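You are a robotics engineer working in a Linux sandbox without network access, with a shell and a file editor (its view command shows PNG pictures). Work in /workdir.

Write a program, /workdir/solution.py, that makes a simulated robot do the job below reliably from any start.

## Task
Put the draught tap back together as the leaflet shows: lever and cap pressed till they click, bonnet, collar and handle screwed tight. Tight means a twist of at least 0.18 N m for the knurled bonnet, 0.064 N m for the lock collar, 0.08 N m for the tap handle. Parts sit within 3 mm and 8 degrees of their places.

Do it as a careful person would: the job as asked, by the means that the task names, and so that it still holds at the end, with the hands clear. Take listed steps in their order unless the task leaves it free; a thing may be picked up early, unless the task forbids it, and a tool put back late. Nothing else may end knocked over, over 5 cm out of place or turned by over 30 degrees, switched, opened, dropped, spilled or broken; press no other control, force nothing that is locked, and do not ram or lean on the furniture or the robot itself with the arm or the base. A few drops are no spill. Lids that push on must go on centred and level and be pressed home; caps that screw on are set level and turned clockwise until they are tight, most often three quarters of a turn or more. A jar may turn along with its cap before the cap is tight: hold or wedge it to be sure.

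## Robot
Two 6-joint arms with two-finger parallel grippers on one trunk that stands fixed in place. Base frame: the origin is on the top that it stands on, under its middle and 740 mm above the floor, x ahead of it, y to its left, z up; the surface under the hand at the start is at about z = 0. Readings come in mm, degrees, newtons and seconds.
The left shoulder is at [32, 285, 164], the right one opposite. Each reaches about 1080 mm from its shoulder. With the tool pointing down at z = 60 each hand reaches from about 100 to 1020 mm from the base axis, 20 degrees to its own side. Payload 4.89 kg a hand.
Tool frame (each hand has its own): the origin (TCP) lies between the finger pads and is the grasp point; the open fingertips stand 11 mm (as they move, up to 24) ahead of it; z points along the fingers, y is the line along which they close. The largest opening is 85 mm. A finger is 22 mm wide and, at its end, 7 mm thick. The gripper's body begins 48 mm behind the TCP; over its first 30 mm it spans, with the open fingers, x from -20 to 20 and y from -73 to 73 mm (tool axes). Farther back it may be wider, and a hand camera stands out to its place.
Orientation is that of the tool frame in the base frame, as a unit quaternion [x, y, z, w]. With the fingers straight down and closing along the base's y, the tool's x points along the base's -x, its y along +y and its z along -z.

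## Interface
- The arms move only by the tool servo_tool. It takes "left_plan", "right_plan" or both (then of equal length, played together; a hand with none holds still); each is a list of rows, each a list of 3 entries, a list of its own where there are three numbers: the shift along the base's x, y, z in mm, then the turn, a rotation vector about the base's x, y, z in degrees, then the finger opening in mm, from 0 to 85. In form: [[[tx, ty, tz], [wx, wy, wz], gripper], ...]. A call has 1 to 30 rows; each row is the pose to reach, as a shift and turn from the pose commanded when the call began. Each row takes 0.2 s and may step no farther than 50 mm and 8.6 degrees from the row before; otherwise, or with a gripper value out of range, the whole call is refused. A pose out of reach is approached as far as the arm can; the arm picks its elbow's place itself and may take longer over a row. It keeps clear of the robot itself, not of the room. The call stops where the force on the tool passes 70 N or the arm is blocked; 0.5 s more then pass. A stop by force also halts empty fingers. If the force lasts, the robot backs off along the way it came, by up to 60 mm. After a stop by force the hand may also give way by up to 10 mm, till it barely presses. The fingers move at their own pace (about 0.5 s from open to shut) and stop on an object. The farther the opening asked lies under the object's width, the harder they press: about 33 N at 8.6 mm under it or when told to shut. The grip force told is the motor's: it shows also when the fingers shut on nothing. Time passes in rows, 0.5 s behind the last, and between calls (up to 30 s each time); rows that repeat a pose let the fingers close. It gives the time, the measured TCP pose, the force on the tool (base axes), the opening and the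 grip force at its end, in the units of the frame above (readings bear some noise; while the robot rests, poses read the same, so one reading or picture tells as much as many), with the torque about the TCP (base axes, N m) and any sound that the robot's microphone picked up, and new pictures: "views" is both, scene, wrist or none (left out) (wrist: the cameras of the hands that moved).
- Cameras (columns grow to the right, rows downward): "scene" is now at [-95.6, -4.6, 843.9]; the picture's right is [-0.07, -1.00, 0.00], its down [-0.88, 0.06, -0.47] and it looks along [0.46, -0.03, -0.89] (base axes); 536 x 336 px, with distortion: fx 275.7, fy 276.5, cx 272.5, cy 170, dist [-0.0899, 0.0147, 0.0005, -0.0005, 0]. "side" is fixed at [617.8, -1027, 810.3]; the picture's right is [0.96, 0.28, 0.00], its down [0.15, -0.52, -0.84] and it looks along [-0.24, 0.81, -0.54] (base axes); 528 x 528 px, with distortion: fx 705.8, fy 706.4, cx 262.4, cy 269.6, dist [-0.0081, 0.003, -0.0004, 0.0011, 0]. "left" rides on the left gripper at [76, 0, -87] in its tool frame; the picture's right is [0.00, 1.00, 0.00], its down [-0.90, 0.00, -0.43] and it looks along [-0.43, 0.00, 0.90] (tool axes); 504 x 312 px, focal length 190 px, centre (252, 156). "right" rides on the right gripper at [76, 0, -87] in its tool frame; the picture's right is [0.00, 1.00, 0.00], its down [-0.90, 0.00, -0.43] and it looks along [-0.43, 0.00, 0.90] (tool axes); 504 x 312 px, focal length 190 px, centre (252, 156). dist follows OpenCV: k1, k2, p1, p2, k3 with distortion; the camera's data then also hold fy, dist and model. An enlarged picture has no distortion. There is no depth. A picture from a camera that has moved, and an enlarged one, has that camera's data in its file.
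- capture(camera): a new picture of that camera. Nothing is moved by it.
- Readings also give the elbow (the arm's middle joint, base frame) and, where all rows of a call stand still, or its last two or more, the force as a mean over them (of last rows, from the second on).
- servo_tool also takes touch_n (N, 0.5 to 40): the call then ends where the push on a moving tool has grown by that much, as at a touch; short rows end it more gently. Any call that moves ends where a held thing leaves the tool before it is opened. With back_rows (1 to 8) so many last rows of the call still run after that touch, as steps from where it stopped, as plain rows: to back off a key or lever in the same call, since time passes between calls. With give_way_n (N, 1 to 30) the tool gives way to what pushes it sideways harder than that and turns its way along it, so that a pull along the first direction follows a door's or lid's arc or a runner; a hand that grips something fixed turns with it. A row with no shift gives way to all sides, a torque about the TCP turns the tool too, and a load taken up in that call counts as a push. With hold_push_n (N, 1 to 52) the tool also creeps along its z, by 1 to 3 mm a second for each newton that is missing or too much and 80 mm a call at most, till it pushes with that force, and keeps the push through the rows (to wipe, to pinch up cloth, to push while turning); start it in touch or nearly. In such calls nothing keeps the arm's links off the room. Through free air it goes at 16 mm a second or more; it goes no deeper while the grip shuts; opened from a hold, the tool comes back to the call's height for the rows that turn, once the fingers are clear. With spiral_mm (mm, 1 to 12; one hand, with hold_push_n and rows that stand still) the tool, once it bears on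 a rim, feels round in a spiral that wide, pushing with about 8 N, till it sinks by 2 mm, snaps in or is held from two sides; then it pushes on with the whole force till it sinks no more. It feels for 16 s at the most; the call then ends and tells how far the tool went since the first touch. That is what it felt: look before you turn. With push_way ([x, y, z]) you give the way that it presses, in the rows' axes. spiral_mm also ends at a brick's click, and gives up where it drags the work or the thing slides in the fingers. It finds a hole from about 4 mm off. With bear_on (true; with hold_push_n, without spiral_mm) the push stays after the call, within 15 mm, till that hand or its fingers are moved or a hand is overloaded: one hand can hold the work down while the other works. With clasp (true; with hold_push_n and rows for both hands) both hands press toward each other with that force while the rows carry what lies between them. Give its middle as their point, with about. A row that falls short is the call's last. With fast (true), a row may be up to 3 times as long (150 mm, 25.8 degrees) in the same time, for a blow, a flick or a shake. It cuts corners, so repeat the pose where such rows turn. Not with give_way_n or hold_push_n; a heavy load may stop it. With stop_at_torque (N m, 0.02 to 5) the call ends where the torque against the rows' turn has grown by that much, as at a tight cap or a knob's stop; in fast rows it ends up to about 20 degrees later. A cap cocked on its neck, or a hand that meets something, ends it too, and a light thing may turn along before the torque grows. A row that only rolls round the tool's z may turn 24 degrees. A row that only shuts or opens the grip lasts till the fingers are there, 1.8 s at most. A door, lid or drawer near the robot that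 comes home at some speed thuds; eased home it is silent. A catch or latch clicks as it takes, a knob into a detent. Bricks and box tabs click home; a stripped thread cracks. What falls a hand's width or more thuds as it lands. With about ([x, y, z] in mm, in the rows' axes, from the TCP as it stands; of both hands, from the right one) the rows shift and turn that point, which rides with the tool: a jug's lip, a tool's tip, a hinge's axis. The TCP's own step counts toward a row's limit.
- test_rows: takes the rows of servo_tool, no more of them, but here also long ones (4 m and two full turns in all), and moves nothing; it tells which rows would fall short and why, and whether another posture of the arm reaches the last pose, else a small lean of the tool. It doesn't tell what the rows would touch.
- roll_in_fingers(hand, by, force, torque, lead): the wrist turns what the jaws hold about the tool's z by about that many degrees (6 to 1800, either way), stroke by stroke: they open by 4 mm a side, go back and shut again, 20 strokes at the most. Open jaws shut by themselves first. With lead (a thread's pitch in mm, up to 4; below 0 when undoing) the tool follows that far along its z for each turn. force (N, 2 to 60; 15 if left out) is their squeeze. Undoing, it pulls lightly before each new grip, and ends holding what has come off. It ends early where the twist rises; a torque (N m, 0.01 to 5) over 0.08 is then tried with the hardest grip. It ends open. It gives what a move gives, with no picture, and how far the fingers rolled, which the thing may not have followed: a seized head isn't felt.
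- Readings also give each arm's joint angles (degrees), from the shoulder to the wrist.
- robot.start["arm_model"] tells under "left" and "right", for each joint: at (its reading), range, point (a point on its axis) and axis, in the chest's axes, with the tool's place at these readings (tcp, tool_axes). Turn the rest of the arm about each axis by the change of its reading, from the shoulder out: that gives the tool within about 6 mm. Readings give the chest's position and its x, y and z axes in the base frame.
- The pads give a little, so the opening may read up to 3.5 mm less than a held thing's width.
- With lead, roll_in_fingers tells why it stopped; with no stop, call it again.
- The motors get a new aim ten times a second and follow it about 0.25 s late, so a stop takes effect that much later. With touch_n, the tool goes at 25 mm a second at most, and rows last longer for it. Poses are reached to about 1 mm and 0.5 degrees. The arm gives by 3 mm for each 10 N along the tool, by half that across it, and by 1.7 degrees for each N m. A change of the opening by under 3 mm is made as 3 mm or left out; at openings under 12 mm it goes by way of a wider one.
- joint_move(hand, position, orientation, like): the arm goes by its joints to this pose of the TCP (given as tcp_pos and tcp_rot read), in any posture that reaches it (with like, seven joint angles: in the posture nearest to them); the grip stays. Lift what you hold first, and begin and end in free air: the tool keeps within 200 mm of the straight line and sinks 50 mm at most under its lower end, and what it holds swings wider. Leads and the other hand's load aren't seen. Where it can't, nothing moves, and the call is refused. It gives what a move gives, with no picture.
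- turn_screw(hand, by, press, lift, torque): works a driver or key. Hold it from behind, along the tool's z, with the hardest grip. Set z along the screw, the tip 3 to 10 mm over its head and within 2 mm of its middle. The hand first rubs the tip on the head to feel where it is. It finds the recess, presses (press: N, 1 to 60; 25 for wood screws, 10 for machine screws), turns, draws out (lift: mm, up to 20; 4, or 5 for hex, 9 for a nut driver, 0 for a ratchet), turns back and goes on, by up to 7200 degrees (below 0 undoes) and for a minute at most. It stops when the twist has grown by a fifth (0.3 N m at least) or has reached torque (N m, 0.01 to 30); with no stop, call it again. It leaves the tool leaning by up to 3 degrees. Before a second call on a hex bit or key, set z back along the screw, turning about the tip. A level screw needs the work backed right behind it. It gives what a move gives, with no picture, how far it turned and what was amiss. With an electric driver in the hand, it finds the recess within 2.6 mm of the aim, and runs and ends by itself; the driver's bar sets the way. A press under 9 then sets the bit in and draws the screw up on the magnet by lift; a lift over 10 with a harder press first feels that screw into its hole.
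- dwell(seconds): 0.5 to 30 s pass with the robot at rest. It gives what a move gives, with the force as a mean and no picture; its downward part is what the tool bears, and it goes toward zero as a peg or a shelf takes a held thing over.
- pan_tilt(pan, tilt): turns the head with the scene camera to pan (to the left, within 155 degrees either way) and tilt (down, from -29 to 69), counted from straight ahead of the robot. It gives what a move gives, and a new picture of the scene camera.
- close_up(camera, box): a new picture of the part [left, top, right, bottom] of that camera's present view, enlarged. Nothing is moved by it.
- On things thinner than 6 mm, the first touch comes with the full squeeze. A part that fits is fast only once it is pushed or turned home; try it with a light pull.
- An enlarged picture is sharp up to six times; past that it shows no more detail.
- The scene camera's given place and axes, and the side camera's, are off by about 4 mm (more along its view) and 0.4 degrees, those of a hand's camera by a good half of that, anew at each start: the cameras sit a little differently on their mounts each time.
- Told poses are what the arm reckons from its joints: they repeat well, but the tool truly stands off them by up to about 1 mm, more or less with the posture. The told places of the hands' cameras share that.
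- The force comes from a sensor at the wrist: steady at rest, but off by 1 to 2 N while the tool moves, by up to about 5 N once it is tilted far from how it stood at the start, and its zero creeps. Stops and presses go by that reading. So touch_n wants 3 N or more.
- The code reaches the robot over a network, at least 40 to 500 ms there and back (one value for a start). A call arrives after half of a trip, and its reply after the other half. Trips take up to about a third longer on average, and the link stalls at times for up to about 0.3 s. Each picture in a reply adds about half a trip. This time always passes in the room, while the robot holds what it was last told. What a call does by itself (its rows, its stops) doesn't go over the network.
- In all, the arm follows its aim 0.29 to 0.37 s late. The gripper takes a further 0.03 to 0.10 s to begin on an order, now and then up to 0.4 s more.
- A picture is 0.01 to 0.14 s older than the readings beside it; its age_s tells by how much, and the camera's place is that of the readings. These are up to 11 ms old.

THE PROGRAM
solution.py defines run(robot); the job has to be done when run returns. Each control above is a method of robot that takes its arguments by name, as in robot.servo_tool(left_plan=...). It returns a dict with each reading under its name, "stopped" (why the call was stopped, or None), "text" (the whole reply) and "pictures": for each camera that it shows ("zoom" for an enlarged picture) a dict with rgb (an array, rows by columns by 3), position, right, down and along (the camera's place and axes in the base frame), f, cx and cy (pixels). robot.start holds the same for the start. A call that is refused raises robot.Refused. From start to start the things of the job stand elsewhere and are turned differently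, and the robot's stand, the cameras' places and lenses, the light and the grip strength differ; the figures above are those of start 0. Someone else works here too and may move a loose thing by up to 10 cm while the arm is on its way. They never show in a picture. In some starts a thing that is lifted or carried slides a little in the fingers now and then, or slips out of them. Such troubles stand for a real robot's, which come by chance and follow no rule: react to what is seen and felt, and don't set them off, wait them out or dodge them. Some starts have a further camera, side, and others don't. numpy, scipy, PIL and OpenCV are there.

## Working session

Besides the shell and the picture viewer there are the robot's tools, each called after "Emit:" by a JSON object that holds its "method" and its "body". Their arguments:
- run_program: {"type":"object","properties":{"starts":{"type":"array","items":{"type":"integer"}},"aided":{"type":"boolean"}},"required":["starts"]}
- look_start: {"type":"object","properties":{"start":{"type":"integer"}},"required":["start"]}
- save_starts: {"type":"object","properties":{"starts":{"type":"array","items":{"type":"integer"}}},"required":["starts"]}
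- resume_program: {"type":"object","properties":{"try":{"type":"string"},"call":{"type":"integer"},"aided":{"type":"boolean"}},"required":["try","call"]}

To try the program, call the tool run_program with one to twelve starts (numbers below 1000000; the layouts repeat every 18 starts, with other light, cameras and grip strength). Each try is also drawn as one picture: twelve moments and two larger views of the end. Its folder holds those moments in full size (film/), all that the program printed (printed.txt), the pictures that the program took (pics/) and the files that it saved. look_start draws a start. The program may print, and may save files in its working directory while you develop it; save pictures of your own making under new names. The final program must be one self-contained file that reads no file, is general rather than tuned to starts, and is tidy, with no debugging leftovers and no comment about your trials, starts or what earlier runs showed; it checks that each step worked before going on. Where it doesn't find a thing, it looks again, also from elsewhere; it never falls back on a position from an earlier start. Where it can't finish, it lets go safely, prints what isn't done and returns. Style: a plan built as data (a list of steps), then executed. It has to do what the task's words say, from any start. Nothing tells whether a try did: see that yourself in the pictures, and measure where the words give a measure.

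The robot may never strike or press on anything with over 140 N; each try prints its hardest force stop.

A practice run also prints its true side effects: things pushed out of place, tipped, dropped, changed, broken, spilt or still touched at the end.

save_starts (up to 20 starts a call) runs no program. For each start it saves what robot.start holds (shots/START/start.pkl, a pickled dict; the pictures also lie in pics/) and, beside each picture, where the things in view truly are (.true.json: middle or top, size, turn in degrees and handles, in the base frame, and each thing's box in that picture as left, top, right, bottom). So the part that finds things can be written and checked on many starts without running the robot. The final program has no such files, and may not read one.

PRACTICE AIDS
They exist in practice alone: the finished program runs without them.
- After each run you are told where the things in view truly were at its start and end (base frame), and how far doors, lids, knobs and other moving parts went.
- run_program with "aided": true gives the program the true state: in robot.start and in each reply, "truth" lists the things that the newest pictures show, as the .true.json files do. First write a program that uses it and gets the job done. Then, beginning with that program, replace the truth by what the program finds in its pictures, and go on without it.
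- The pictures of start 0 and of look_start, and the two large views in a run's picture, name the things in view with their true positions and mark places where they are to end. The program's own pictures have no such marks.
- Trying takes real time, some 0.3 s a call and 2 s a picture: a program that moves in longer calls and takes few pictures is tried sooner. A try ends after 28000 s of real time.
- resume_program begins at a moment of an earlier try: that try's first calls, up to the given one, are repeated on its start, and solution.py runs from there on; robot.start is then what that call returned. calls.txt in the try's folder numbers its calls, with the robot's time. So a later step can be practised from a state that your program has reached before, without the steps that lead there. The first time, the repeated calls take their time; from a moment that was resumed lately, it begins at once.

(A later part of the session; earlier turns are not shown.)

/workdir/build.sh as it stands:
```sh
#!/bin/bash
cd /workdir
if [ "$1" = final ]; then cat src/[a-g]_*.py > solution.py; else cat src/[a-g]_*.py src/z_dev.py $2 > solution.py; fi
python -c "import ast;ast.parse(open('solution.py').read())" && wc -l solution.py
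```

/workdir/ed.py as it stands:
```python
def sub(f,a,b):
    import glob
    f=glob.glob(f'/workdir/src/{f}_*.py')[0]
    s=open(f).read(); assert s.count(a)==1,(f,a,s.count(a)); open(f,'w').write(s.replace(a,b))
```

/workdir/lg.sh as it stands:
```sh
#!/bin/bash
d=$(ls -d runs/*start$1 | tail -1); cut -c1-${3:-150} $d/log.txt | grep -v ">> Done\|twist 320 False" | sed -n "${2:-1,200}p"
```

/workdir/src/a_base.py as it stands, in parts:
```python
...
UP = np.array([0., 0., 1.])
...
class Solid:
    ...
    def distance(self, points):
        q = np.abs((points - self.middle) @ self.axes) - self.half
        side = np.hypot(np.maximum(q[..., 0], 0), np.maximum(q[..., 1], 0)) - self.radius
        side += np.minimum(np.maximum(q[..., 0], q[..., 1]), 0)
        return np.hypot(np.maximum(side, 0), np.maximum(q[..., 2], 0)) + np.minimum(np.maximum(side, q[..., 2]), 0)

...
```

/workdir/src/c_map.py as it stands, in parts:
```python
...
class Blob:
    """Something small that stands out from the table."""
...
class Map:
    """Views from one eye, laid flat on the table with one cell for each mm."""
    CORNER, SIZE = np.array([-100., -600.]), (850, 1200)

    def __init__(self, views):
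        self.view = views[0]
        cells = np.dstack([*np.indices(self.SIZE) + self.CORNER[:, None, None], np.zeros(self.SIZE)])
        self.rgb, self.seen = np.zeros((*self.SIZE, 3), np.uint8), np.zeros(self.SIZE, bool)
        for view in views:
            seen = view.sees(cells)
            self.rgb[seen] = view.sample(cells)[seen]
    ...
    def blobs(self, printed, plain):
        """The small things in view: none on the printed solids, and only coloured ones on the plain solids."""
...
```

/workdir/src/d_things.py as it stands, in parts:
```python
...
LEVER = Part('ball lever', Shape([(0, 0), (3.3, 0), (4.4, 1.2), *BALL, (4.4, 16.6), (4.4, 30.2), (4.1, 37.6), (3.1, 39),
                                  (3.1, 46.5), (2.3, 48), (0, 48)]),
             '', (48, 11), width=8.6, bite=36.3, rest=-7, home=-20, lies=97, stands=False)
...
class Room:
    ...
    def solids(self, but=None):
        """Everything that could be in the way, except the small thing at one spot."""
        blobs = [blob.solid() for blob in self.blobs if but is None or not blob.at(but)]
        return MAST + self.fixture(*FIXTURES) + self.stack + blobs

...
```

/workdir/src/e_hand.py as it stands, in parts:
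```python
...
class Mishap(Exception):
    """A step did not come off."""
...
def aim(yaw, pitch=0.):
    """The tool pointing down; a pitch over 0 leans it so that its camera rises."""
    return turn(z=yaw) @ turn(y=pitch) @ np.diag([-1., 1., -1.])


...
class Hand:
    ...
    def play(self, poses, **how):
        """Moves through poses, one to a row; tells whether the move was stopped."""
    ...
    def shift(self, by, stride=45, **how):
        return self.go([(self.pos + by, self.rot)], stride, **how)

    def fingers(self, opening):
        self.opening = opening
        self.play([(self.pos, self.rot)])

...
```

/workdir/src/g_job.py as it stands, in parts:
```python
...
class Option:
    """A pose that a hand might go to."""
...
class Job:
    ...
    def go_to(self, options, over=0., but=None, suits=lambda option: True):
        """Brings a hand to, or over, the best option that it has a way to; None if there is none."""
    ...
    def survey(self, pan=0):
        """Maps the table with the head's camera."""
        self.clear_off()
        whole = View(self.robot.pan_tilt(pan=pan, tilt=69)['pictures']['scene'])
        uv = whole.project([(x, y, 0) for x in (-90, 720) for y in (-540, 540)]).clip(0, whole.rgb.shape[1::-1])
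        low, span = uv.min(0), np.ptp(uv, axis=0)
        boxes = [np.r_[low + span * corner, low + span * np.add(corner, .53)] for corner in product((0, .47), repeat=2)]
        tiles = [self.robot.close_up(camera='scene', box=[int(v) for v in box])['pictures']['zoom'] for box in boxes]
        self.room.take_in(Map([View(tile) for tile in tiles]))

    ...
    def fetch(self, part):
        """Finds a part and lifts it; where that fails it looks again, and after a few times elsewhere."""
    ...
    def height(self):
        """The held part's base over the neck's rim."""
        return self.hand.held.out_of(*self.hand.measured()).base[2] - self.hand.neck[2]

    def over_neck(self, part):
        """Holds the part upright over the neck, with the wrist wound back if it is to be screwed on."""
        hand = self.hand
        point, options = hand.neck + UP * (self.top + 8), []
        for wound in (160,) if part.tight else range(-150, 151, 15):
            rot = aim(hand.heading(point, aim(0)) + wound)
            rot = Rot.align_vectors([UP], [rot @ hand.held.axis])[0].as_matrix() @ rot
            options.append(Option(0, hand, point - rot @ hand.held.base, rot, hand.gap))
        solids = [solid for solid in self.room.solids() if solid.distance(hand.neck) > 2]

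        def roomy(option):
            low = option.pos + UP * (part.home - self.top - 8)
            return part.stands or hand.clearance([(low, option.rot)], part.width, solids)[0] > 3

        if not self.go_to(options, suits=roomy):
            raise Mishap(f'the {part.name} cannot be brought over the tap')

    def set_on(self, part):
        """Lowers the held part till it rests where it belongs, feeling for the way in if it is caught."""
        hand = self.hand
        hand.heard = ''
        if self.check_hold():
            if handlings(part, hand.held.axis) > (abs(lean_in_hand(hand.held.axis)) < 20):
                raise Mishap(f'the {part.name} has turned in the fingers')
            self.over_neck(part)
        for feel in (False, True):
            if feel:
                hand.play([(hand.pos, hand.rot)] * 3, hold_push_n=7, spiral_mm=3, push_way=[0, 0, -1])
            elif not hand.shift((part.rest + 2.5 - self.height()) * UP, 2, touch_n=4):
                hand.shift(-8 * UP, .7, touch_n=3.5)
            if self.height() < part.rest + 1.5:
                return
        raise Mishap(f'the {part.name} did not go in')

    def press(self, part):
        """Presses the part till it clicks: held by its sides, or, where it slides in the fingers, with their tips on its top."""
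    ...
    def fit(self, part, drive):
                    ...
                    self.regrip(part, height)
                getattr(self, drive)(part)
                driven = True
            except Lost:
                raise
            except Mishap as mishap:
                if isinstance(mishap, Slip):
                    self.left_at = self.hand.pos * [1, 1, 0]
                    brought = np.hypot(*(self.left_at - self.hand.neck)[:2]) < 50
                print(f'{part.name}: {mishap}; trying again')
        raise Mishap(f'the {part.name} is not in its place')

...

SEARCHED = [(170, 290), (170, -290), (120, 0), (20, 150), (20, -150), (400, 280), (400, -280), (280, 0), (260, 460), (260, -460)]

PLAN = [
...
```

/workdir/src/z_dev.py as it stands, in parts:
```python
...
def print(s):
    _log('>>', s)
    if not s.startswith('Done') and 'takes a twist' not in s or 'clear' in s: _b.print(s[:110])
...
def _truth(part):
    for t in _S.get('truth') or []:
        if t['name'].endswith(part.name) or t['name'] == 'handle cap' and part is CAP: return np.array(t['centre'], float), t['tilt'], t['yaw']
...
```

```bash
cd /workdir && sed -n '/pick_out lock collar/,$p' runs/038_start37/log.txt | head -24 | cut -c1-200; echo; sed -n '/pick_out bearing cup/,$p' runs/038_start48/log.txt | head -14 | cut -c1-250; echo; grep -h "toppress\|tighten" runs/038*/log.txt | cut -c1-200
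```

```text
[247 t418] pick_out lock collar [290.92 169.72   0.3 ] 28 mid [291.79 169.02   5.41] slant 1.0 yaw -3 score 0.81
[250 t422] pin_down mid [291.72 169.01   5.06] slant 0.0 yaw 55 score 0.81
[254 t429] took left yaw -120 lean -0 [ 0.16  0.   26.64] F [ 0.   0.3 -0.8] Tz -0.01 w 19.5 gf 23.5
[258 t438] in_fingers shift [-0.   -0.   -2.53] lean 0.0 score 0.60
[258 t438]    true-est [-1.36  0.61  2.79] tilt 0
[259 t442]   push 4 True h 22.68  F [ 0.4 -0.7 -0.9] Tz 0.02 w 19.5 gf 23.5
[260 t447]    ! servo_tool stopped in row 3 (left hand): it sank and bears again, or is held from two sides; the commanded pose is now the measured one
[260 t447] >> lock collar: the lock collar did not go in; trying again
[262 t449]    ! servo_tool stopped in row 3 (left hand): the held thing left the tool; the commanded pose is now the measured one | stopped in row 3 (left hand): the held thing left the tool; the comm
[262 t449] >> lock collar: it slipped out of the fingers; trying again
[265 t452] pick_out lock collar [221.8  68.9   0.3] 28 None
[268 t456] scan [221.8  68.9   0. ] 4
[273 t466] pick_out lock collar [ 341.25 -131.13   10.3 ] 62 None
[276 t471] scan [385.25  70.87   0.  ] 4
[279 t474] pick_out lock collar [298.75  70.87   8.3 ] 62 None
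[286 t481] survey {'leaflet': (array([455.25, 118.87]), np.float64(0.0)), 'tap': (array([275.25,  70.87]), np.float64(0.0)), 'board': (array([ 341.25, -131.13]), np.float64(64.0))} 5
[290 t490] pick_out lock collar [361.27  63.56   0.3 ] 28 None
[293 t493] scan [361.27  63.56   9.  ] 5
[298 t502] scan [170. 290.   0.] 5
[303 t511] scan [ 170. -290.    0.] 5
[306 t514] scan [120.   0.   0.] 4
[312 t526] scan [ 20. 150.   0.] 5
[319 t540] scan [  20. -150.    0.] 5
[325 t549] scan [400. 280.   0.] 5

[125 t193] pick_out bearing cup [438.29 -67.05  -0.3 ] 28 mid [439.86 -67.61   5.47] slant 0.5 yaw 92 score 0.72
[128 t196] pin_down mid [439.94 -67.73   4.76] slant 0.0 yaw 65 score 0.61
[132 t202] took right yaw -120 lean -0 [-0.02  0.   28.94] F [ 0.5 -0.3  0.3] Tz -0.02 w 16.8 gf 32.5
[134 t204]    ! servo_tool heard: thud | stopped in row 6 (right hand): the held thing left the tool; the commanded pose is now the measured one | stopped in row 6 (right hand): the held thing left the tool; the commanded pose is now the measured one
[134 t204] >> bearing cup: it slipped out of the fingers; trying again
[137 t206] on_tap None true (array([ 667., -592.,    4.]), 29, -87.0) score 0.33 off [ 0.04 -0.  ] slant 0.0
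[143 t217] pick_out bearing cup [359.4  -1.4   7.7] 28 None
[146 t220] scan [359.4  -1.4   0. ] 4
[152 t230] pick_out bearing cup [ 386.97 -194.09    9.7 ] 62 None
[155 t234] scan [434.97  19.91   0.  ] 4
[158 t238] pick_out bearing cup [348.47  19.91   7.7 ] 62 None
[166 t246] survey {'leaflet': (array([506.97,   5.91]), np.float64(4.0)), 'tap': (array([324.97,  19.91]), np.float64(0.0)), 'board': (array([ 386.97, -194.09]), np.float64(90.0))} 6
[169 t250] scan [170. 290.   0.] 6
[174 t258] scan [ 170. -290.    0.] 6

[238 t409]   tighten [0.06 0.16 0.13 0.18 0.14 0.18 0.14 0.19 0.18 0.18 0.19 0.18 0.15 0.15 0.13 0.18 0.2  0.16 0.17 0.16 0.16 0.16 0.2  0.16]
[194 t338]   tighten [0.21 0.19 0.21 0.5  0.24]
[245 t433]   tighten [0.34 0.24]
[300 t539]   tighten [0.43 0.35]
[95 t136]   toppress False tip 26.6 heard: snap F [-0.2 -1.5 17.9] Tz 0.01 w 0.0 gf 12.0
[192 t290]   tighten [0.16 0.15 0.17 0.12 0.19 0.07 0.18 0.08 0.18 0.12 0.19 0.11 0.19 0.13 0.21 0.17 0.2  0.17 0.22 0.17 0.32 0.16 0.29 0.11]
[254 t397]   tighten [0.16 0.08 0.16 0.11 0.07 0.17 0.1  0.15 0.14]
[310 t497]   tighten [0.28 0.24]
[121 t229]   toppress False tip 26.9 heard: snap F [-0.9  1.7 17.5] Tz 0.01 w 0.0 gf 15.8
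[253 t480]   tighten [0.18 0.19 0.19 0.14 0.23 0.18 0.22 0.18 0.21 0.22 0.23 0.24]
[321 t617]   tighten [0.1  0.24 0.16]
[380 t749]   tighten [0.24 0.36]
[231 t367]   tighten [0.21 0.4  0.25]
[283 t455]   tighten [0.19 0.15]
[343 t572]   tighten [0.31 0.42]
[192 t365]   tighten [0.24 0.25]
[248 t485]   tighten [0.23 0.16]
[308 t618]   tighten [0.29 0.22]
[243 t470]   tighten [0.16 0.21 0.24 0.36]
[295 t576]   tighten [0.26 0.14]
[351 t698]   tighten [0.4  0.38]
```

```bash
cd /workdir && ls runs/038_start48/pics | tail -32 | tr '\n' ' '; grep -h "in_fingers" -A1 runs/03[2-8]*/log.txt | grep -v "^--" | paste - - | sed 's/\[[0-9]* t[0-9]*\]//g; s/in_fingers shift//; s/true-est//' | awk '{print}' | grep -v "\[ *-\?0\.  *-\?0\.  *-\?0\.[0-9]* *\]" | cut -c1-120
```

```text
196_zoom.json 196_zoom.png 199_zoom.json 199_zoom.png 204_zoom.json 204_zoom.png 208_zoom.json 208_zoom.png 214_zoom.json 214_zoom.png 222_zoom.json 222_zoom.png 229_zoom.json 229_zoom.png 234_zoom.json 234_zoom.png 237_zoom.json 237_zoom.png 243_zoom.json 243_zoom.png 248_zoom.json 248_zoom.png 251_scene.json 251_scene.png 252_zoom.json 252_zoom.png 253_zoom.json 253_zoom.png 254_zoom.json 254_zoom.png 255_zoom.json 255_zoom.png   [1.07 0.   1.08] lean 0.0 score 0.55	     [ 0.06  0.18 -1.08] tilt 0
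  [ 0.94 -0.    0.95] lean 0.0 score 0.42	     [ 1.36  0.43 -0.5 ] tilt 1
  [1.22 0.   1.22] lean 0.0 score 0.43	     [ 0.19 -0.3  -1.81] tilt 1
  [-0.01  0.    0.77] lean 0.0 score 0.37	     [-0.05  0.13 -0.68] tilt 0
  [ 1.63 -0.    1.61] lean 0.0 score 0.38	     [-1.29 -0.5  -0.07] tilt 1
  [1.34 0.   1.33] lean 0.0 score 0.46	     [ 1.1  -0.81 -0.26] tilt 1
  [0.   0.   1.29] lean 0.0 score 0.30	     [-0.59  0.02 -0.46] tilt 0
  [ 1.18 -0.    1.18] lean 0.0 score 0.46	     [-0.67 -0.53 -0.91] tilt 1
  [ 0.64 -0.    0.65] lean 0.0 score 0.45	     [ 1.32 -0.21 -1.9 ] tilt 0
  [1.72 0.   1.72] lean 0.0 score 0.40	     [-0.36  0.47 -1.34] tilt 1
  [1.77 0.   1.77] lean 0.0 score 0.42	     [-0.49  0.24 -0.94] tilt 0
  [-0.01 -0.   -0.98] lean 0.0 score 0.49	     [-0.1  -0.4   0.44] tilt 0
  [ 1.34 -0.    1.35] lean 0.0 score 0.32	     [ 0.2  -0.05 -1.4 ] tilt 2
  [0.71 0.   0.71] lean 0.0 score 0.45	     [ 0.69  0.44 -0.33] tilt 1
  [-0.   -0.    1.09] lean 0.0 score 0.28	     [ 0.07 -0.6  -0.99] tilt 0
  [1.06 0.   1.06] lean 0.0 score 0.52	     [-0.61  0.15 -0.12] tilt 0
  [ 1.26 -0.    1.26] lean 0.0 score 0.39	     [-0.48  0.41  0.08] tilt 0
  [-0.   -0.   -2.53] lean 0.0 score 0.60	     [-1.36  0.61  2.79] tilt 0
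  [1.15 0.   1.15] lean 0.0 score 0.47	     [ 0.54 -0.54 -1.2 ] tilt 1
  [0.01 0.   5.28] lean 0.0 score 0.48	     [-0.79 -0.08  0.72] tilt 0
  [ 1.69 -0.    1.69] lean 0.0 score 0.41	     [-0.92 -0.08 -0.78] tilt 1
  [ 0.   -0.    1.06] lean 0.0 score 0.52	     [-0.07 -0.31 -0.71] tilt 1
  [ 0.6 -0.   0.6] lean 0.0 score 0.43	     [ 0.76  0.61 -1.39] tilt 1
  [0. 0. 3.] lean 0.0 score 0.42	     [-0.03 -0.46 -0.21] tilt 0
  [0.99 0.   0.99] lean 0.0 score 0.53	     [ 0.79 -0.49 -1.28] tilt 1
  [-0.02 -0.   -6.56] lean 0.0 score 0.27	     [ 0.02  0.01 -4.04] tilt 0
  [ 1.32 -0.    1.32] lean 0.0 score 0.48	     [-0.11  0.12 -0.55] tilt 1
  [ 1.44 -0.    1.44] lean 0.0 score 0.56	     [ 0.31  0.   -1.33] tilt 1
  [ 0.    0.   -1.15] lean 0.0 score 0.49	     [-0.07 -0.62  0.19] tilt 0
  [ 0.    0.   -1.68] lean 0.0 score 0.56	     [0.25 0.3  0.69] tilt 0
  [ 1.72 -0.    1.71] lean 0.0 score 0.44	     [ 0.33  0.2  -1.83] tilt 1
  [-0.01 -0.   -1.55] lean 0.0 score 0.57	     [ 1.05  0.45 -0.25] tilt 0
  [ 0.   -0.   -1.71] lean 0.0 score 0.48	     [ 1.42  0.11 -0.98] tilt 0
```

View /workdir/runs/038_start48/film.png

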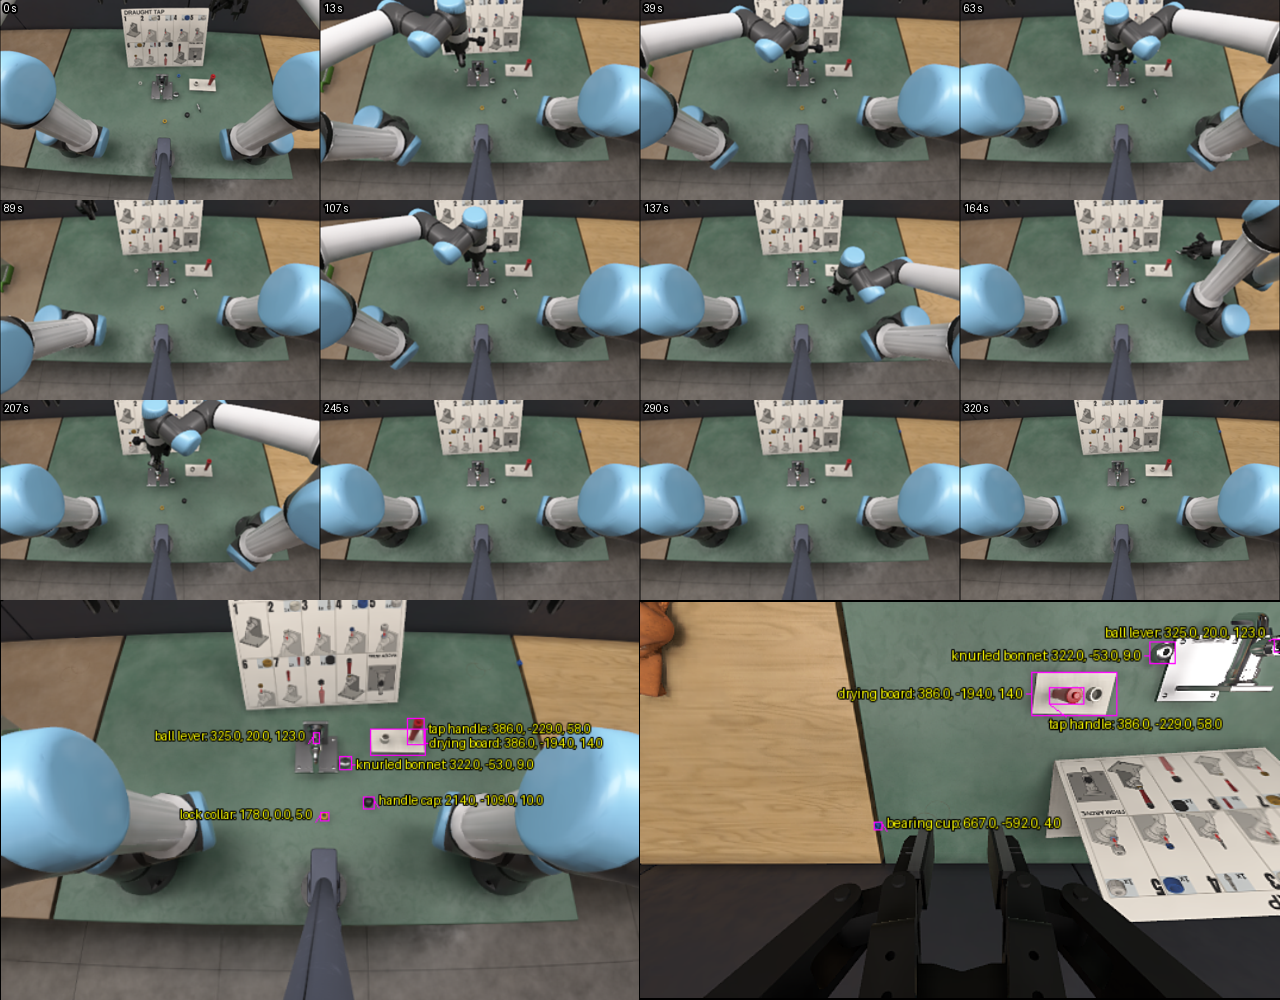

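```bash
cd /workdir && grep -n "in_fingers.*\(-6.56\|-2.53\|-1.68\|-1.71\|-1.55\|5.28\| 3\.\]\)" runs/03[2-8]*/log.txt | cut -c1-120; d=$(grep -l "\-6.56" runs/03*/log.txt); grep -B6 -A8 "\-6.56" $d | cut -c1-170; ls runs/038_start37/o*hold* $(dirname $d)/o*hold*
```

```text
runs/038_start37/log.txt:72:[258 t438] in_fingers shift [-0.   -0.   -2.53] lean 0.0 score 0.60
runs/038_start43/log.txt:47:[153 t252] in_fingers shift [0.01 0.   5.28] lean 0.0 score 0.48
runs/038_start46/log.txt:63:[206 t371] in_fingers shift [0. 0. 3.] lean 0.0 score 0.42
runs/038_start47/log.txt:92:[305 t491] in_fingers shift [-0.02 -0.   -6.56] lean 0.0 score 0.27
runs/038_start50/log.txt:68:[213 t402] in_fingers shift [ 0.    0.   -1.68] lean 0.0 score 0.56
runs/038_start53/log.txt:80:[261 t494] in_fingers shift [-0.01 -0.   -1.55] lean 0.0 score 0.57
runs/038_start53/log.txt:117:[369 t724] in_fingers shift [ 0.   -0.   -1.71] lean 0.0 score 0.48
[283 t455] >> lock collar: it takes a twist of 0.15 N m
[288 t459] on_tap -0.73 true (array([275.,  70., 134.]), 0, 170.0) score 0.74 off [ 0.12 -0.09] slant 0.0
[288 t459] >> Done: screw on the lock collar.
[293 t469] pick_out handle [ 319.2  -169.05    9.  ] 28 mid [ 306.6  -167.46   57.12] slant 0.9 yaw 38 score 0.62
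[296 t472] pin_down mid [ 306.97 -167.12   56.81] slant 0.0 yaw -15 score 0.40
[300 t480] took right yaw -105 lean -0 [ 0.61  0.   78.39] F [-0.3 -0.4 -0.6] Tz -0.04 w 22.7 gf 35.1
[305 t491] in_fingers shift [-0.02 -0.   -6.56] lean 0.0 score 0.27
[305 t491]    true-est [ 0.02  0.01 -4.04] tilt 0
[306 t495]   push 4 False h 29.66  F [ 0.5 -0.4 -0.3] Tz 0.00 w 22.7 gf 35.2
[307 t498]   push 3.5 True h 23.06  F [ 0.3 -0.3  0.7] Tz -0.01 w 22.7 gf 35.4
[307 t498] set on 23.06 (rest 27.2) off [-0.09 -0.05] F [ 0.3 -0.3  0.7] Tz -0.01 w 22.7 gf 35.4
[310 t508]   twist 320 False h 22.0 F [-0.1 -0.3  2.8] Tz 0.03 w 22.7 gf 34.6 
[317 t522]   twist 320 False h 24.6 F [ 0.4  0.5 -0.2] Tz 0.01 w 22.7 gf 36.0 
[321 t532]   twist 320 False h 23.2 F [ 0.2  0.8 -0.1] Tz 0.01 w 23.0 gf 35.8 
[325 t542]   twist 320 False h 22.5 F [-0.3  0.   3.7] Tz 0.01 w 23.0 gf 35.2 
runs/038_start37/o03_hold.png
runs/038_start37/o09_hold.png
runs/038_start37/o13_hold.png
runs/038_start37/o19_hold.png
runs/038_start37/o23_hold.png
runs/038_start47/o07_hold.png
runs/038_start47/o12_hold.png
runs/038_start47/o16_hold.png
runs/038_start47/o20_hold.png
runs/038_start47/o24_hold.png
runs/038_start47/o28_hold.png
runs/038_start47/o32_hold.png
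```

```bash
cd /workdir && python - <<'EOF'
import cv2,glob,numpy as np
fs=['runs/038_start37/o23_hold.png','runs/038_start47/o28_hold.png']
def nth(d,key):
    L=[l for l in open(d+'/log.txt') if 'in_fingers' in l]; F=sorted(glob.glob(d+'/o*hold.png'))
    return [f for l,f in zip(L,F) if key in l][0]
fs+=[nth('runs/038_start43','5.28'),nth('runs/038_start46',' 3.]'),nth('runs/038_start50','-1.68'),nth('runs/038_start53','-1.55')]
im=[cv2.resize(cv2.imread(f),(390,390)) for f in fs]
cv2.imwrite('v/a.png',np.vstack([np.hstack(im[:3]),np.hstack(im[3:])]))
EOF
```

```text
(no output)
```

View /workdir/v/a.png

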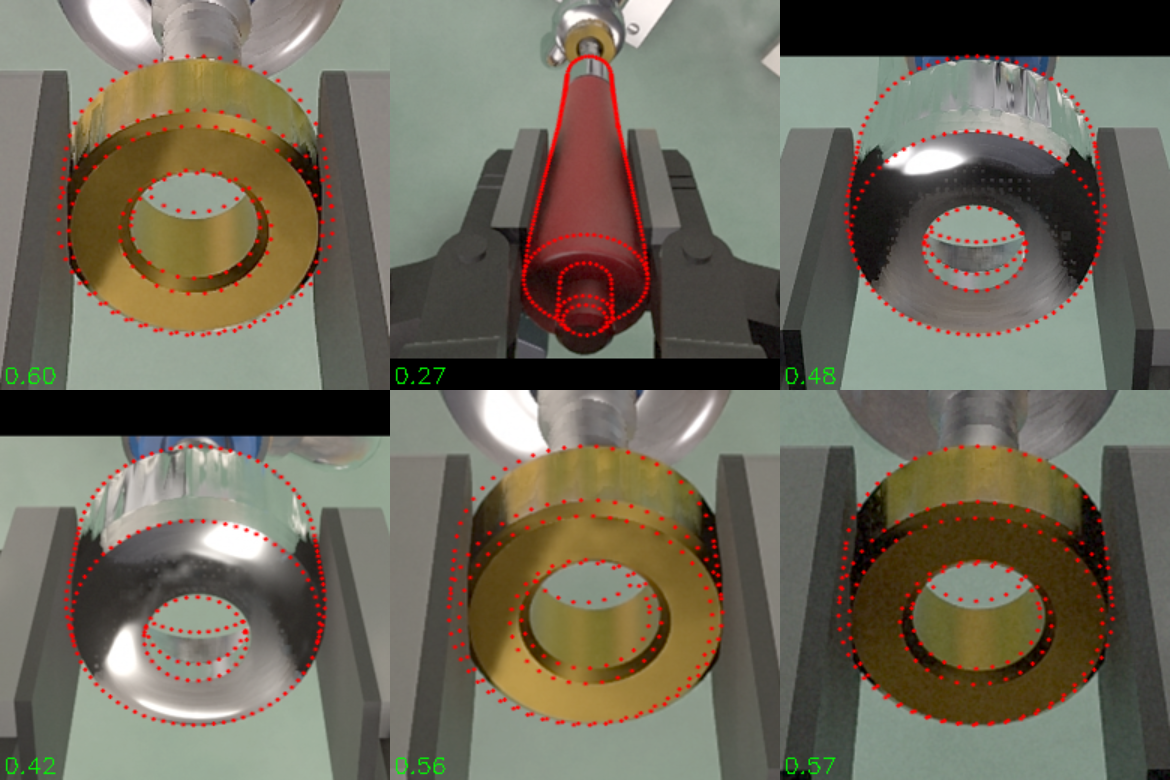

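```bash
cd /workdir && python - <<'EOF'
from ed import sub
sub('g', "                    brought = np.hypot(*(self.left_at - self.hand.neck)[:2]) < 50", "                    brought = brought or np.hypot(*(self.left_at - self.hand.neck)[:2]) < 60")
sub('g', """        for feel in (False, True):
            if feel:
                hand.play([(hand.pos, hand.rot)] * 3, hold_push_n=7, spiral_mm=3, push_way=[0, 0, -1])
            elif not hand.shift((part.rest + 2.5 - self.height()) * UP, 2, touch_n=4):
                hand.shift(-8 * UP, .7, touch_n=3.5)
            if self.height() < part.rest + 1.5:
                return
        raise Mishap(f'the {part.name} did not go in')
""", """        if not hand.shift((part.rest + 2.5 - self.height()) * UP, 2, touch_n=4):
            hand.shift(-13 * UP, .7, touch_n=3.5)
        if self.height() > part.rest + 1.5:
            hand.play([(hand.pos, hand.rot)] * 3, hold_push_n=7, spiral_mm=3, push_way=[0, 0, -1])
        if self.height() > part.rest + 4.5:
            raise Mishap(f'the {part.name} did not go in')
""")
sub('g', "hand.neck + UP * (self.top + 8), []", "hand.neck + UP * (self.top + 14), []")
sub('g', "UP * (part.home - self.top - 8)", "UP * (part.home - self.top - 14)")
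sub('g', "for x in (-90, 720) for y in (-540, 540)]", "for x in (-90, 740) for y in (-600, 600)]")
sub('c', "CORNER, SIZE = np.array([-100., -600.]), (850, 1200)", "CORNER, SIZE = np.array([-120., -620.]), (880, 1240)")
sub('g', "(280, 0), (260, 460), (260, -460)]", "(280, 0),\n            (260, 460), (260, -460), (580, 440), (580, -440)]")
EOF
cat > x_drop.py <<'EOF'

_fit = Job.fit
def _fit2(job, part, drive):
    rng = _S.setdefault('rng', np.random.default_rng(int(job.robot.start['right_tcp_pos'][0] * 10)))
    if part is not LEVER:
        job.left_at = None
        job.fetch(part); hand = job.hand
        spots = np.array([(x, y, 0.) for x in range(160, 420, 30) for y in range(-320, 321, 40) if y * hand.side > -60 and np.hypot(x - 32, abs(y) - 285) > 300])
        room = np.min([s.distance(spots + 8 * UP) for s in job.room.solids()], axis=0)
        pitch = rng.choice([40, 55, -55, -40]); opts = [Option(-r, hand, s + UP * rng.uniform(70, 110), aim(y, pitch), hand.gap) for s, r in zip(spots, room) if r > 60 for y in range(0, 360, 45)]
        job.go_to(opts); hand.part = hand.held = None; hand.fingers(50); hand.shift(40 * UP)
        job.robot.dwell(seconds=3); job.robot.capture(camera=hand.name)
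        _b.print('dropped', part.name, pitch, hand.pos.round(), _truth(part))
        job.room.blobs.append(Blob(hand.pos * [1, 1, 0] + 9 * UP, 0, *part.looks, False, {t: float(t == part.tint) for t in ('blue', 'yellow', 'red', 'white', 'black')}))
    _fit(job, part, drive)
Job.fit = _fit2
EOF
./build.sh dev x_drop.py
```

```text
1448 solution.py
```

Emit:
{"method": "run_program", "body": {"starts": [54,56,59,61,67,69], "aided": true}}

```text
start 54: the program ran to its end; ended at 395 s after 281 calls; force stops 0; side effects: none; picture: runs/039_start54/film.png
truly, at the start (base frame, mm): ball seat middle [161.0, 24.0, 5.0], turned -77.0 degrees; bearing cup middle [277.0, -256.0, 5.0], turned -168.0 degrees; ball lever middle [352.0, -132.0, 6.0], turned -60.0 degrees; knurled bonnet middle [400.0, 40.0, 9.0], turned -94.0 degrees; lock collar middle [475.0, 87.0, 5.0], turned -102.0 degrees; tap handle middle [525.0, -262.0, 58.0], turned -52.0 degrees; handle cap middle [157.0, -164.0, 10.0], turned -43.0 degrees; tap leaflet middle [618.0, 80.0, 133.0], turned -95.0 degrees; drying board middle [503.0, -235.0, 14.0], turned -52.0 degrees
truly, at the end (base frame, mm): ball seat middle [325.0, -30.0, 104.0], turned -155.0 degrees; bearing cup middle [277.0, -256.0, 5.0], turned -168.0 degrees; ball lever middle [325.0, -30.0, 125.0], turned 145.0 degrees; knurled bonnet middle [400.0, 40.0, 9.0], turned -94.0 degrees; lock collar middle [475.0, 87.0, 5.0], turned -102.0 degrees; tap handle middle [525.0, -262.0, 58.0], turned -52.0 degrees; handle cap middle [157.0, -164.0, 10.0], turned -43.0 degrees; drying board middle [503.0, -235.0, 14.0], turned -52.0 degrees
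dropped ball seat -55 [ 370. -320.  129.] (array([ 283., -231.,    5.]), 180, -150.0)
ball lever: the ball lever did not click; trying again
Stopped: the ball lever cannot be found within reach. Not done: press in the ball lever; put on the bearing cu

start 56: the program ran to its end; ended at 860 s after 488 calls; force stops 0; side effects: none; picture: runs/039_start56/film.png
truly, at the start (base frame, mm): ball seat middle [141.0, -116.0, 5.0], turned -34.0 degrees; bearing cup middle [262.0, -139.0, 5.0], turned -28.0 degrees; ball lever middle [204.0, -158.0, 6.0], turned -53.0 degrees; knurled bonnet middle [208.0, 43.0, 9.0], turned 18.0 degrees; lock collar middle [468.0, 68.0, 5.0], turned 57.0 degrees; tap handle middle [397.0, -290.0, 58.0], turned -102.0 degrees; handle cap middle [476.0, -39.0, 10.0], turned 35.0 degrees; tap leaflet middle [623.0, -149.0, 133.0], turned -87.0 degrees; drying board middle [404.0, -256.0, 14.0], turned -102.0 degrees
truly, at the end (base frame, mm): ball seat middle [325.0, -30.0, 104.0], turned -133.0 degrees; bearing cup middle [324.0, -30.0, 120.0], turned 116.0 degrees; ball lever middle [325.0, -30.0, 123.0], turned 147.0 degrees; knurled bonnet middle [221.0, 117.0, 9.0], turned 120.0 degrees; lock collar middle [468.0, 68.0, 5.0], turned 57.0 degrees; tap handle middle [397.0, -290.0, 58.0], turned -102.0 degrees; handle cap middle [476.0, -39.0, 10.0], turned 35.0 degrees; drying board middle [404.0, -256.0, 14.0], turned -102.0 degrees; tap leaflet middle [623.0, -149.0, 133.0], turned -87.0 degrees
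dropped ball seat -40 [220. -40. 133.] (array([180.,  -1.,   5.]), 0, -114.0)
dropped bearing cup -55 [ 310. -160.  135.] (array([ 356., -225.,    5.]), 180, 121.0)
dropped bonnet -40 [160.   0. 134.] (array([163.,  73.,   9.]), 180, 163.0)
bonnet: the bonnet has turned in the fingers; trying again
bonnet: the bonnet has turned in the fingers; trying again
bonnet: the bonnet did not go in; trying again
bonnet: the bonnet has turned in the fingers; trying again
bonnet: the bonnet has turned in the fingers; trying again
bonnet: the bonnet has turned in the fingers; trying again
bonnet: the bonnet has turned in the fingers; trying again
bonnet: the bonnet has turned in the fingers; trying again
bonnet: the bonnet has turned in the fingers; trying again
bonnet: the bonnet has turned in the fingers; trying again
bonnet: the bonnet has turned in the fingers; trying again
bonnet: the bonnet has turned in the fingers; trying again
bonnet: the bonnet did not go in; trying again
bonnet: the bonnet did not go in; trying again
Stopped: the bonnet is not in its place. Not done: screw on the bonnet; screw on the lock collar; screw on the

start 59: the program ran to its end; ended at 562 s after 371 calls; force stops 0; side effects: none; picture: runs/039_start59/film.png
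truly, at the start (base frame, mm): ball seat middle [342.0, -112.0, 5.0], turned 93.0 degrees; bearing cup middle [297.0, -204.0, 5.0], turned -170.0 degrees; ball lever middle [245.0, -306.0, 6.0], turned -94.0 degrees; knurled bonnet middle [422.0, 303.0, 9.0], turned 134.0 degrees; lock collar middle [339.0, 351.0, 5.0], turned 175.0 degrees; tap handle middle [438.0, -173.0, 58.0], turned -86.0 degrees; handle cap middle [181.0, -59.0, 10.0], turned -97.0 degrees; tap leaflet middle [593.0, -17.0, 133.0], turned -89.0 degrees; drying board middle [436.0, -138.0, 14.0], turned -86.0 degrees
truly, at the end (base frame, mm): ball seat middle [325.0, 20.0, 104.0], turned -17.0 degrees; bearing cup middle [325.0, 20.0, 120.0], turned -122.0 degrees; ball lever middle [325.0, 20.0, 123.0], turned 179.0 degrees; knurled bonnet middle [223.0, 118.0, 15.0], turned 150.0 degrees; lock collar middle [339.0, 351.0, 5.0], turned 175.0 degrees; tap handle middle [438.0, -173.0, 58.0], turned -86.0 degrees; handle cap middle [181.0, -59.0, 10.0], turned -97.0 degrees
dropped ball seat 55 [ 340. -320.  143.] (array([ 240., -421.,    5.]), 0, -34.0)
dropped bearing cup 55 [ 340. -320.  119.] (array([ 341., -238.,    5.]), 0, -136.0)
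dropped bonnet -55 [340. 200. 129.] (array([315., 178.,   9.]), 180, -138.0)
bonnet: the bonnet has turned in the fingers; trying again
bonnet: the bonnet has turned in the fingers; trying again
Stopped: the bonnet cannot be found within reach. Not done: screw on the bonnet; screw on the lock collar; scr

start 61: the program ran to its end; ended at 367 s after 243 calls; force stops 0; side effects: none; picture: runs/039_start61/film.png
truly, at the start (base frame, mm): ball seat middle [390.0, 223.0, 5.0], turned 80.0 degrees; bearing cup middle [435.0, -30.0, 5.0], turned 120.0 degrees; ball lever middle [175.0, -119.0, 6.0], turned -102.0 degrees; knurled bonnet middle [188.0, 50.0, 9.0], turned 158.0 degrees; lock collar middle [482.0, -15.0, 5.0], turned 84.0 degrees; tap handle middle [416.0, -209.0, 58.0], turned -87.0 degrees; handle cap middle [304.0, -186.0, 10.0], turned 33.0 degrees; tap leaflet middle [637.0, 20.0, 133.0], turned -98.0 degrees; drying board middle [415.0, -174.0, 14.0], turned -87.0 degrees
truly, at the end (base frame, mm): ball seat middle [325.0, 21.0, 104.0], turned -56.0 degrees; bearing cup middle [435.0, -30.0, 5.0], turned 120.0 degrees; ball lever middle [329.0, 18.0, 129.0], turned 143.0 degrees; knurled bonnet middle [188.0, 50.0, 9.0], turned 158.0 degrees; lock collar middle [482.0, -15.0, 5.0], turned 84.0 degrees; tap handle middle [416.0, -209.0, 58.0], turned -87.0 degrees; handle cap middle [304.0, -186.0, 10.0], turned 33.0 degrees
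dropped ball seat 55 [340. 320. 120.] (array([341., 248.,   5.]), 180, -34.0)
ball lever: the ball lever did not click; trying again
Stopped: the ball lever cannot be found within reach. Not done: press in the ball lever; put on the bearing cu

start 67: the program ran to its end; ended at 1173 s after 622 calls; force stops 0; side effects: none; picture: runs/039_start67/film.png
truly, at the start (base frame, mm): ball seat middle [274.0, 151.0, 5.0], turned -59.0 degrees; bearing cup middle [256.0, -269.0, 5.0], turned -82.0 degrees; ball lever middle [151.0, -98.0, 6.0], turned -92.0 degrees; knurled bonnet middle [404.0, -3.0, 9.0], turned -70.0 degrees; lock collar middle [397.0, 198.0, 5.0], turned -31.0 degrees; tap handle middle [376.0, -262.0, 58.0], turned -77.0 degrees; handle cap middle [322.0, 84.0, 10.0], turned 0.0 degrees; tap leaflet middle [566.0, 79.0, 133.0], turned -98.0 degrees; drying board middle [368.0, -228.0, 14.0], turned -77.0 degrees
truly, at the end (base frame, mm): ball seat middle [275.0, -30.0, 103.0], turned -96.0 degrees; bearing cup middle [275.0, -30.0, 119.0], turned -136.0 degrees; ball lever middle [275.0, -30.0, 122.0], turned 104.0 degrees; knurled bonnet middle [275.0, -30.0, 118.0], turned 91.0 degrees; lock collar middle [275.0, -30.0, 134.0], turned -30.0 degrees; tap handle middle [275.0, -30.0, 186.0], turned 143.0 degrees; handle cap middle [275.0, -30.0, 236.0], turned 12.0 degrees; drying board middle [368.0, -228.0, 14.0], turned -77.0 degrees
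dropped ball seat 40 [340. 320. 140.] (array([342., 179.,   5.]), 0, -76.0)
dropped bearing cup 40 [160.  -0. 147.] (array([162.,  61.,   5.]), 0, -101.0)
dropped bonnet -55 [340. 320. 114.] (array([338., 281.,   9.]), 180, 30.0)
dropped lock collar -40 [340. 320. 131.] (array([215., 444.,   5.]), 0, -16.0)
dropped handle 40 [160.   0. 115.] (array([104., -25.,  11.]), 88, -77.0)
dropped cap -55 [340. 320. 135.] (array([341., 357.,  10.]), 0, 46.0)
Done: move the hands clear.

start 69: the program ran to its end; ended at 1018 s after 630 calls; force stops 0; side effects: none; picture: runs/039_start69/film.png
truly, at the start (base frame, mm): ball seat middle [370.0, 54.0, 5.0], turned -28.0 degrees; bearing cup middle [243.0, 68.0, 5.0], turned -21.0 degrees; ball lever middle [222.0, 132.0, 6.0], turned -152.0 degrees; knurled bonnet middle [47.0, 97.0, 9.0], turned -170.0 degrees; lock collar middle [372.0, 167.0, 5.0], turned 63.0 degrees; tap handle middle [290.0, -250.0, 58.0], turned -82.0 degrees; handle cap middle [140.0, -44.0, 10.0], turned -99.0 degrees; tap leaflet middle [537.0, 62.0, 133.0], turned -93.0 degrees; drying board middle [286.0, -215.0, 14.0], turned -82.0 degrees
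truly, at the end (base frame, mm): ball seat middle [225.0, -30.0, 103.0], turned 152.0 degrees; bearing cup middle [225.0, -30.0, 119.0], turned 72.0 degrees; ball lever middle [225.0, -30.0, 122.0], turned 39.0 degrees; knurled bonnet middle [225.0, -30.0, 118.0], turned 87.0 degrees; lock collar middle [225.0, -30.0, 134.0], turned 16.0 degrees; tap handle middle [225.0, -30.0, 186.0], turned 44.0 degrees; handle cap middle [225.0, -30.0, 236.0], turned -111.0 degrees
dropped ball seat 55 [ 400. -320.  148.] (array([ 290., -322.,    5.]), 0, 133.0)
dropped bearing cup 40 [340. 320. 140.] (array([262., 415.,   5.]), 180, 93.0)
dropped bonnet 40 [340. 320. 148.] (array([339., 412.,   9.]), 180, 109.0)
bonnet: the bonnet has turned in the fingers; trying again
bonnet: the bonnet has turned in the fingers; trying again
dropped lock collar -40 [310. 160. 145.] (array([310., 282.,   5.]), 0, 36.0)
dropped handle -55 [ 400. -320.  135.] (array([ 405., -346.,   11.]), 88, 0.0)
dropped cap 55 [ 400. -320.  138.] (array([ 386., -320.,   10.]), 0, -144.0)
Done: move the hands clear.
```

```bash
cd /workdir && ./lg.sh 54 8,34 170; echo; ./lg.sh 61 8,24 170; echo;  sed -n '/dropped\|pick_out bonnet/,$p' runs/039_start56/log.txt | sed -n 4,30p | cut -c1-150
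```

```text
[76 t110] scan [ 370.06 -319.91    9.  ] 8
[79 t113] pick_out ball seat [ 284.1  -231.19    0.3 ] 28 mid [ 283.32 -230.46    6.43] slant 4.1 yaw 4 score 0.61
[83 t124] pin_down mid [ 283.11 -230.37    4.2 ] slant 0.0 yaw 70 score 0.37
[87 t130] took right yaw -105 lean 0 [-0.45 -0.   27.7 ] F [-0.4  0.  -0.2] Tz 0.01 w 16.6 gf 25.2
[90 t133] in_fingers shift [-0.   -0.    0.47] lean 0.0 score 0.25
[90 t133]    true-est [ 0.27  0.59 -0.67] tilt 180
[91 t136]   push 4 False h -0.67  F [-0.3  0.  -0.2] Tz 0.01 w 16.6 gf 24.3
[92 t138]   push 3.5 True h -3.97  F [-0.4  0.4  0.1] Tz 0.00 w 16.6 gf 24.5
[92 t138] set on -3.97 (rest -4.0) off [-0.33  0.11] F [-0.4  0.4  0.1] Tz 0.00 w 16.6 gf 24.5
[97 t143] on_tap seat -20 (array([325., -30., 104.]), 180, -155.0)
[100 t146] pick_out ball lever [ 346.22 -132.42    0.3 ] 28 mid [ 351.94 -131.94    5.41] slant 97.0 yaw 6 score 0.40
[104 t153] pin_down mid [ 351.85 -132.12    5.68] slant 97.0 yaw 6 score 0.32
[108 t160] took right yaw 6 lean -111 [38.04 -0.    9.23] F [-0.4 -0.4 -1. ] Tz 0.02 w 8.3 gf 25.1
[113 t171] put down [185.2 -49.4  56.9]
[116 t173] pick_out ball lever [179.85 -40.02   0.3 ] 28 mid [179.84 -40.15   5.15] slant 96.6 yaw -60 score 0.43
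[119 t178] pin_down mid [180.82 -40.96   5.68] slant 97.0 yaw -60 score 0.43
[123 t185] took right yaw -60 lean -45 [17.43 -0.   48.  ] F [-2.2  0.  -1.3] Tz -0.23 w 8.3 gf 25.7
[126 t190] in_fingers shift [1.17 0.   1.18] lean 0.0 score 0.42
[126 t190]    true-est [-0.35  0.13 -0.33] tilt 1
[127 t193]   push 4 False h -4.23  F [ 0.8 -0.8 -1. ] Tz 0.02 w 8.3 gf 24.6
[128 t196]   push 3.5 True h -7.68  F [ 0.1 -0.6  0.8] Tz 0.06 w 8.3 gf 24.5
[128 t196] set on -7.68 (rest -7.0) off [ 0.18 -0.32] F [ 0.1 -0.6  0.8] Tz 0.06 w 8.3 gf 24.5
[129 t198]   push 25 False h -23.09  F [ 0.3 -1.  12.5] Tz -0.04 w 8.3 gf 25.5
[134 t209]   toppress False tip 28.8  F [-1.2 -0.4 22.2] Tz 0.00 w 0.0 gf 15.0
[136 t211] >> ball lever: the ball lever did not click; trying again
[139 t213] on_tap None true (array([325., -30., 125.]), 1, 145.0) score 0.40 off [-0.07 -0.2 ] slant 0.2
[142 t216] pick_out ball lever [179.85 -40.02   0.3 ] 28 None

[81 t122] scan [340.03 320.     9.  ] 7
[84 t125] pick_out ball seat [341.47 248.89  -1.3 ] 28 mid [342.1  247.39   6.95] slant 4.7 yaw -47 score 0.58
[87 t128] pin_down mid [340.39 249.38   3.8 ] slant 0.0 yaw -42 score 0.22
[91 t134] took left yaw 135 lean 0 [ 0.03 -0.   27.5 ] F [ 0.  -0.3 -0.4] Tz -0.01 w 17.2 gf 27.1
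[94 t138] in_fingers shift [-0.02 -0.    4.65] lean 0.0 score 0.22
[94 t138]    true-est [ 1.95  0.97 -0.49] tilt 180
[95 t141]   push 4 False h -0.80  F [-0.3 -0.1  1. ] Tz -0.01 w 17.2 gf 26.6
[96 t142]   push 3.5 True h -0.80  F [0.1 0.3 1.3] Tz 0.00 w 17.2 gf 27.1
[97 t150]    ! servo_tool stopped in row 3 (left hand): it sank and bears again, or is held from two sides; the commanded pose is now the measured one
[97 t150] set on -3.20 (rest -4.0) off [-0.02  2.6 ] F [-0.3  0.3  1.2] Tz -0.01 w 16.8 gf 26.4
[102 t155] on_tap seat -20 (array([326.,  20., 104.]), 180, -56.0)
[108 t167] pick_out ball lever [ 177.35 -118.52   -1.3 ] 28 mid [ 174.54 -118.69    5.73] slant 96.8 yaw -169 score 0.38
[111 t172] pin_down mid [ 174.76 -119.15    5.28] slant 97.0 yaw -168 score 0.43
[115 t179] took right yaw 12 lean 97 [-30.56   0.    15.88] F [ 0.2  0.1 -0.4] Tz -0.02 w 8.4 gf 27.4
[121 t192] put down [146.1 -83.5  54.1]
[124 t195] pick_out ball lever [140.4 -80.2  -1.3] 28 mid [140.29 -80.17   4.36] slant 96.8 yaw -30 score 0.40
[129 t207] pin_down mid [140.9  -80.2    4.09] slant 97.0 yaw -30 score 0.43

[200 t344] pick_out bonnet [159.76   0.    -0.7 ] 28 None
[203 t348] scan [159.76   0.     9.  ] 4
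[206 t353] pick_out bonnet [ 405.23 -255.95    9.3 ] 62 None
[209 t358] scan [435.23 -29.95   0.  ] 4
[212 t362] pick_out bonnet [468.85  66.93  -0.7 ] 28 None
[215 t365] pick_out bonnet [477.19 -39.31  -0.7 ] 28 None
[218 t369] scan [477.19 -39.31   9.  ] 4
[221 t372] scan [468.85  66.93   9.  ] 4
[227 t385] pick_out bonnet [160.75  82.39  -0.7 ] 28 mid [162.01  73.28   9.58] slant 6.7 yaw -14 score 0.50
[230 t388] pin_down mid [162.38  75.01   8.9 ] slant 0.0 yaw 71 score 0.38
[234 t396] took left yaw 75 lean 0 [ 0.06  0.   25.4 ] F [-0.2  0.3 -0.8] Tz 0.00 w 30.0 gf 34.8
[237 t400] in_fingers shift [1.49 0.66 0.75] lean 42.7 score 0.46
[237 t400]    true-est [ 0.14 -0.75 -1.35] tilt 180
[237 t400] >> bonnet: the bonnet has turned in the fingers; trying again
[242 t413] put down [226.9 131.1  55.3]
[245 t417] pick_out bonnet [219.9  120.42  -0.7 ] 28 mid [214.7  110.78   9.37] slant 7.4 yaw -178 score 0.51
[248 t420] pin_down mid [214.43 112.43   8.9 ] slant 0.0 yaw 113 score 0.41
[252 t428] took left yaw 105 lean 0 [-0.18  0.   25.2 ] F [ 0.   0.1 -1. ] Tz 0.01 w 30.0 gf 34.8
[255 t431] in_fingers shift [1.76 0.82 0.55] lean 42.6 score 0.46
[255 t431]    true-est [-0.21 -1.31 -0.73] tilt 180
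[255 t431] >> bonnet: the bonnet has turned in the fingers; trying again
[260 t445] put down [226.8 130.6  55.1]
[263 t449] pick_out bonnet [219.85 120.1   -0.7 ] 28 mid [213.38 111.56   9.32] slant 7.0 yaw 101 score 0.52
[266 t452] pin_down mid [213.35 113.54   8.9 ] slant 0.0 yaw 105 score 0.38
[270 t460] took left yaw 105 lean 0 [-0.63  0.   25.4 ] F [-0.3 -0.2 -0.7] Tz 0.00 w 30.0 gf 34.3
[273 t463] in_fingers shift [ 0.    0.   -0.08] lean 0.0 score 0.38
[273 t463]    true-est [ 1.81 -0.4  -0.31] tilt 179
```

```bash
cd /workdir && cat t21.py | head -40; python - <<'EOF'
import cv2,glob,numpy as np
def nth(d,kind,key,tag):
    L=[l for l in open(d+'/log.txt') if kind in l]; F=sorted(glob.glob(d+f'/o*{tag}.png'),key=lambda f:int(f.split('/o')[1].split('_')[0]))
    return [f for l,f in zip(L,F) if key in l][0]
fs=[nth('runs/039_start54','pick_out','[79 ','pick'),nth('runs/039_start54','pin_down','[83 ','pin'),nth('runs/039_start54','in_fingers','[90 ','hold'),
nth('runs/039_start56','pick_out','[227 ','pick'),nth('runs/039_start56','pin_down','[230 ','pin'),nth('runs/039_start56','in_fingers','[237 ','hold')]
im=[cv2.resize(cv2.imread(f),(390,390)) for f in fs]
cv2.imwrite('v/a.png',np.vstack([np.hstack(im[:3]),np.hstack(im[3:])]))
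EOF
```

```text
exec(open('t17.py').read().split("if __name__=='__main__':\n    ims=[]")[0])
import pickle
def run_info(d):
    L=logof(d); M={l.split()[3]:np.array(nums(l.split('mount')[1])) for l in L if ' neck ' in l and 'mount' in l}
    N={l.split()[3]:np.array(nums(l.split('mount')[0].split(l.split()[3])[1])) for l in L if ' neck ' in l and 'mount' in l}
    return L,M,N
if __name__=='__main__':
  for d in sorted(glob.glob('runs/03[23]*')):
    L,M,N=run_info(d); z=zoomviews(d); hand=None
    for l in L:
        if ' took ' in l: hand=l.split()[3]
        if ' on_tap ' in l:
            v=View(load(z[int(nums(l)[0])]),M[hand]); out=[]
            for lat in (.15,1):
                out.append(' '.join('%.1f:%.2f'%((f:=refine([v],SEAT.shape,Pose(N[hand]+UP*(-20+dz),UP),(lat,lat,2,.3,.3,.3))).base[2]-N[hand][2]+20,f.score) for dz in (0,3,6,9,12)))
            out.append(' '.join('%.2f'%match(v,SEAT.shape,[Pose(N[hand]+UP*(-20+dz),UP)],1,.1)[0].score for dz in range(-3,16,3)))
            print(d[5:8],d[-2:],' | '.join(out)); break
```

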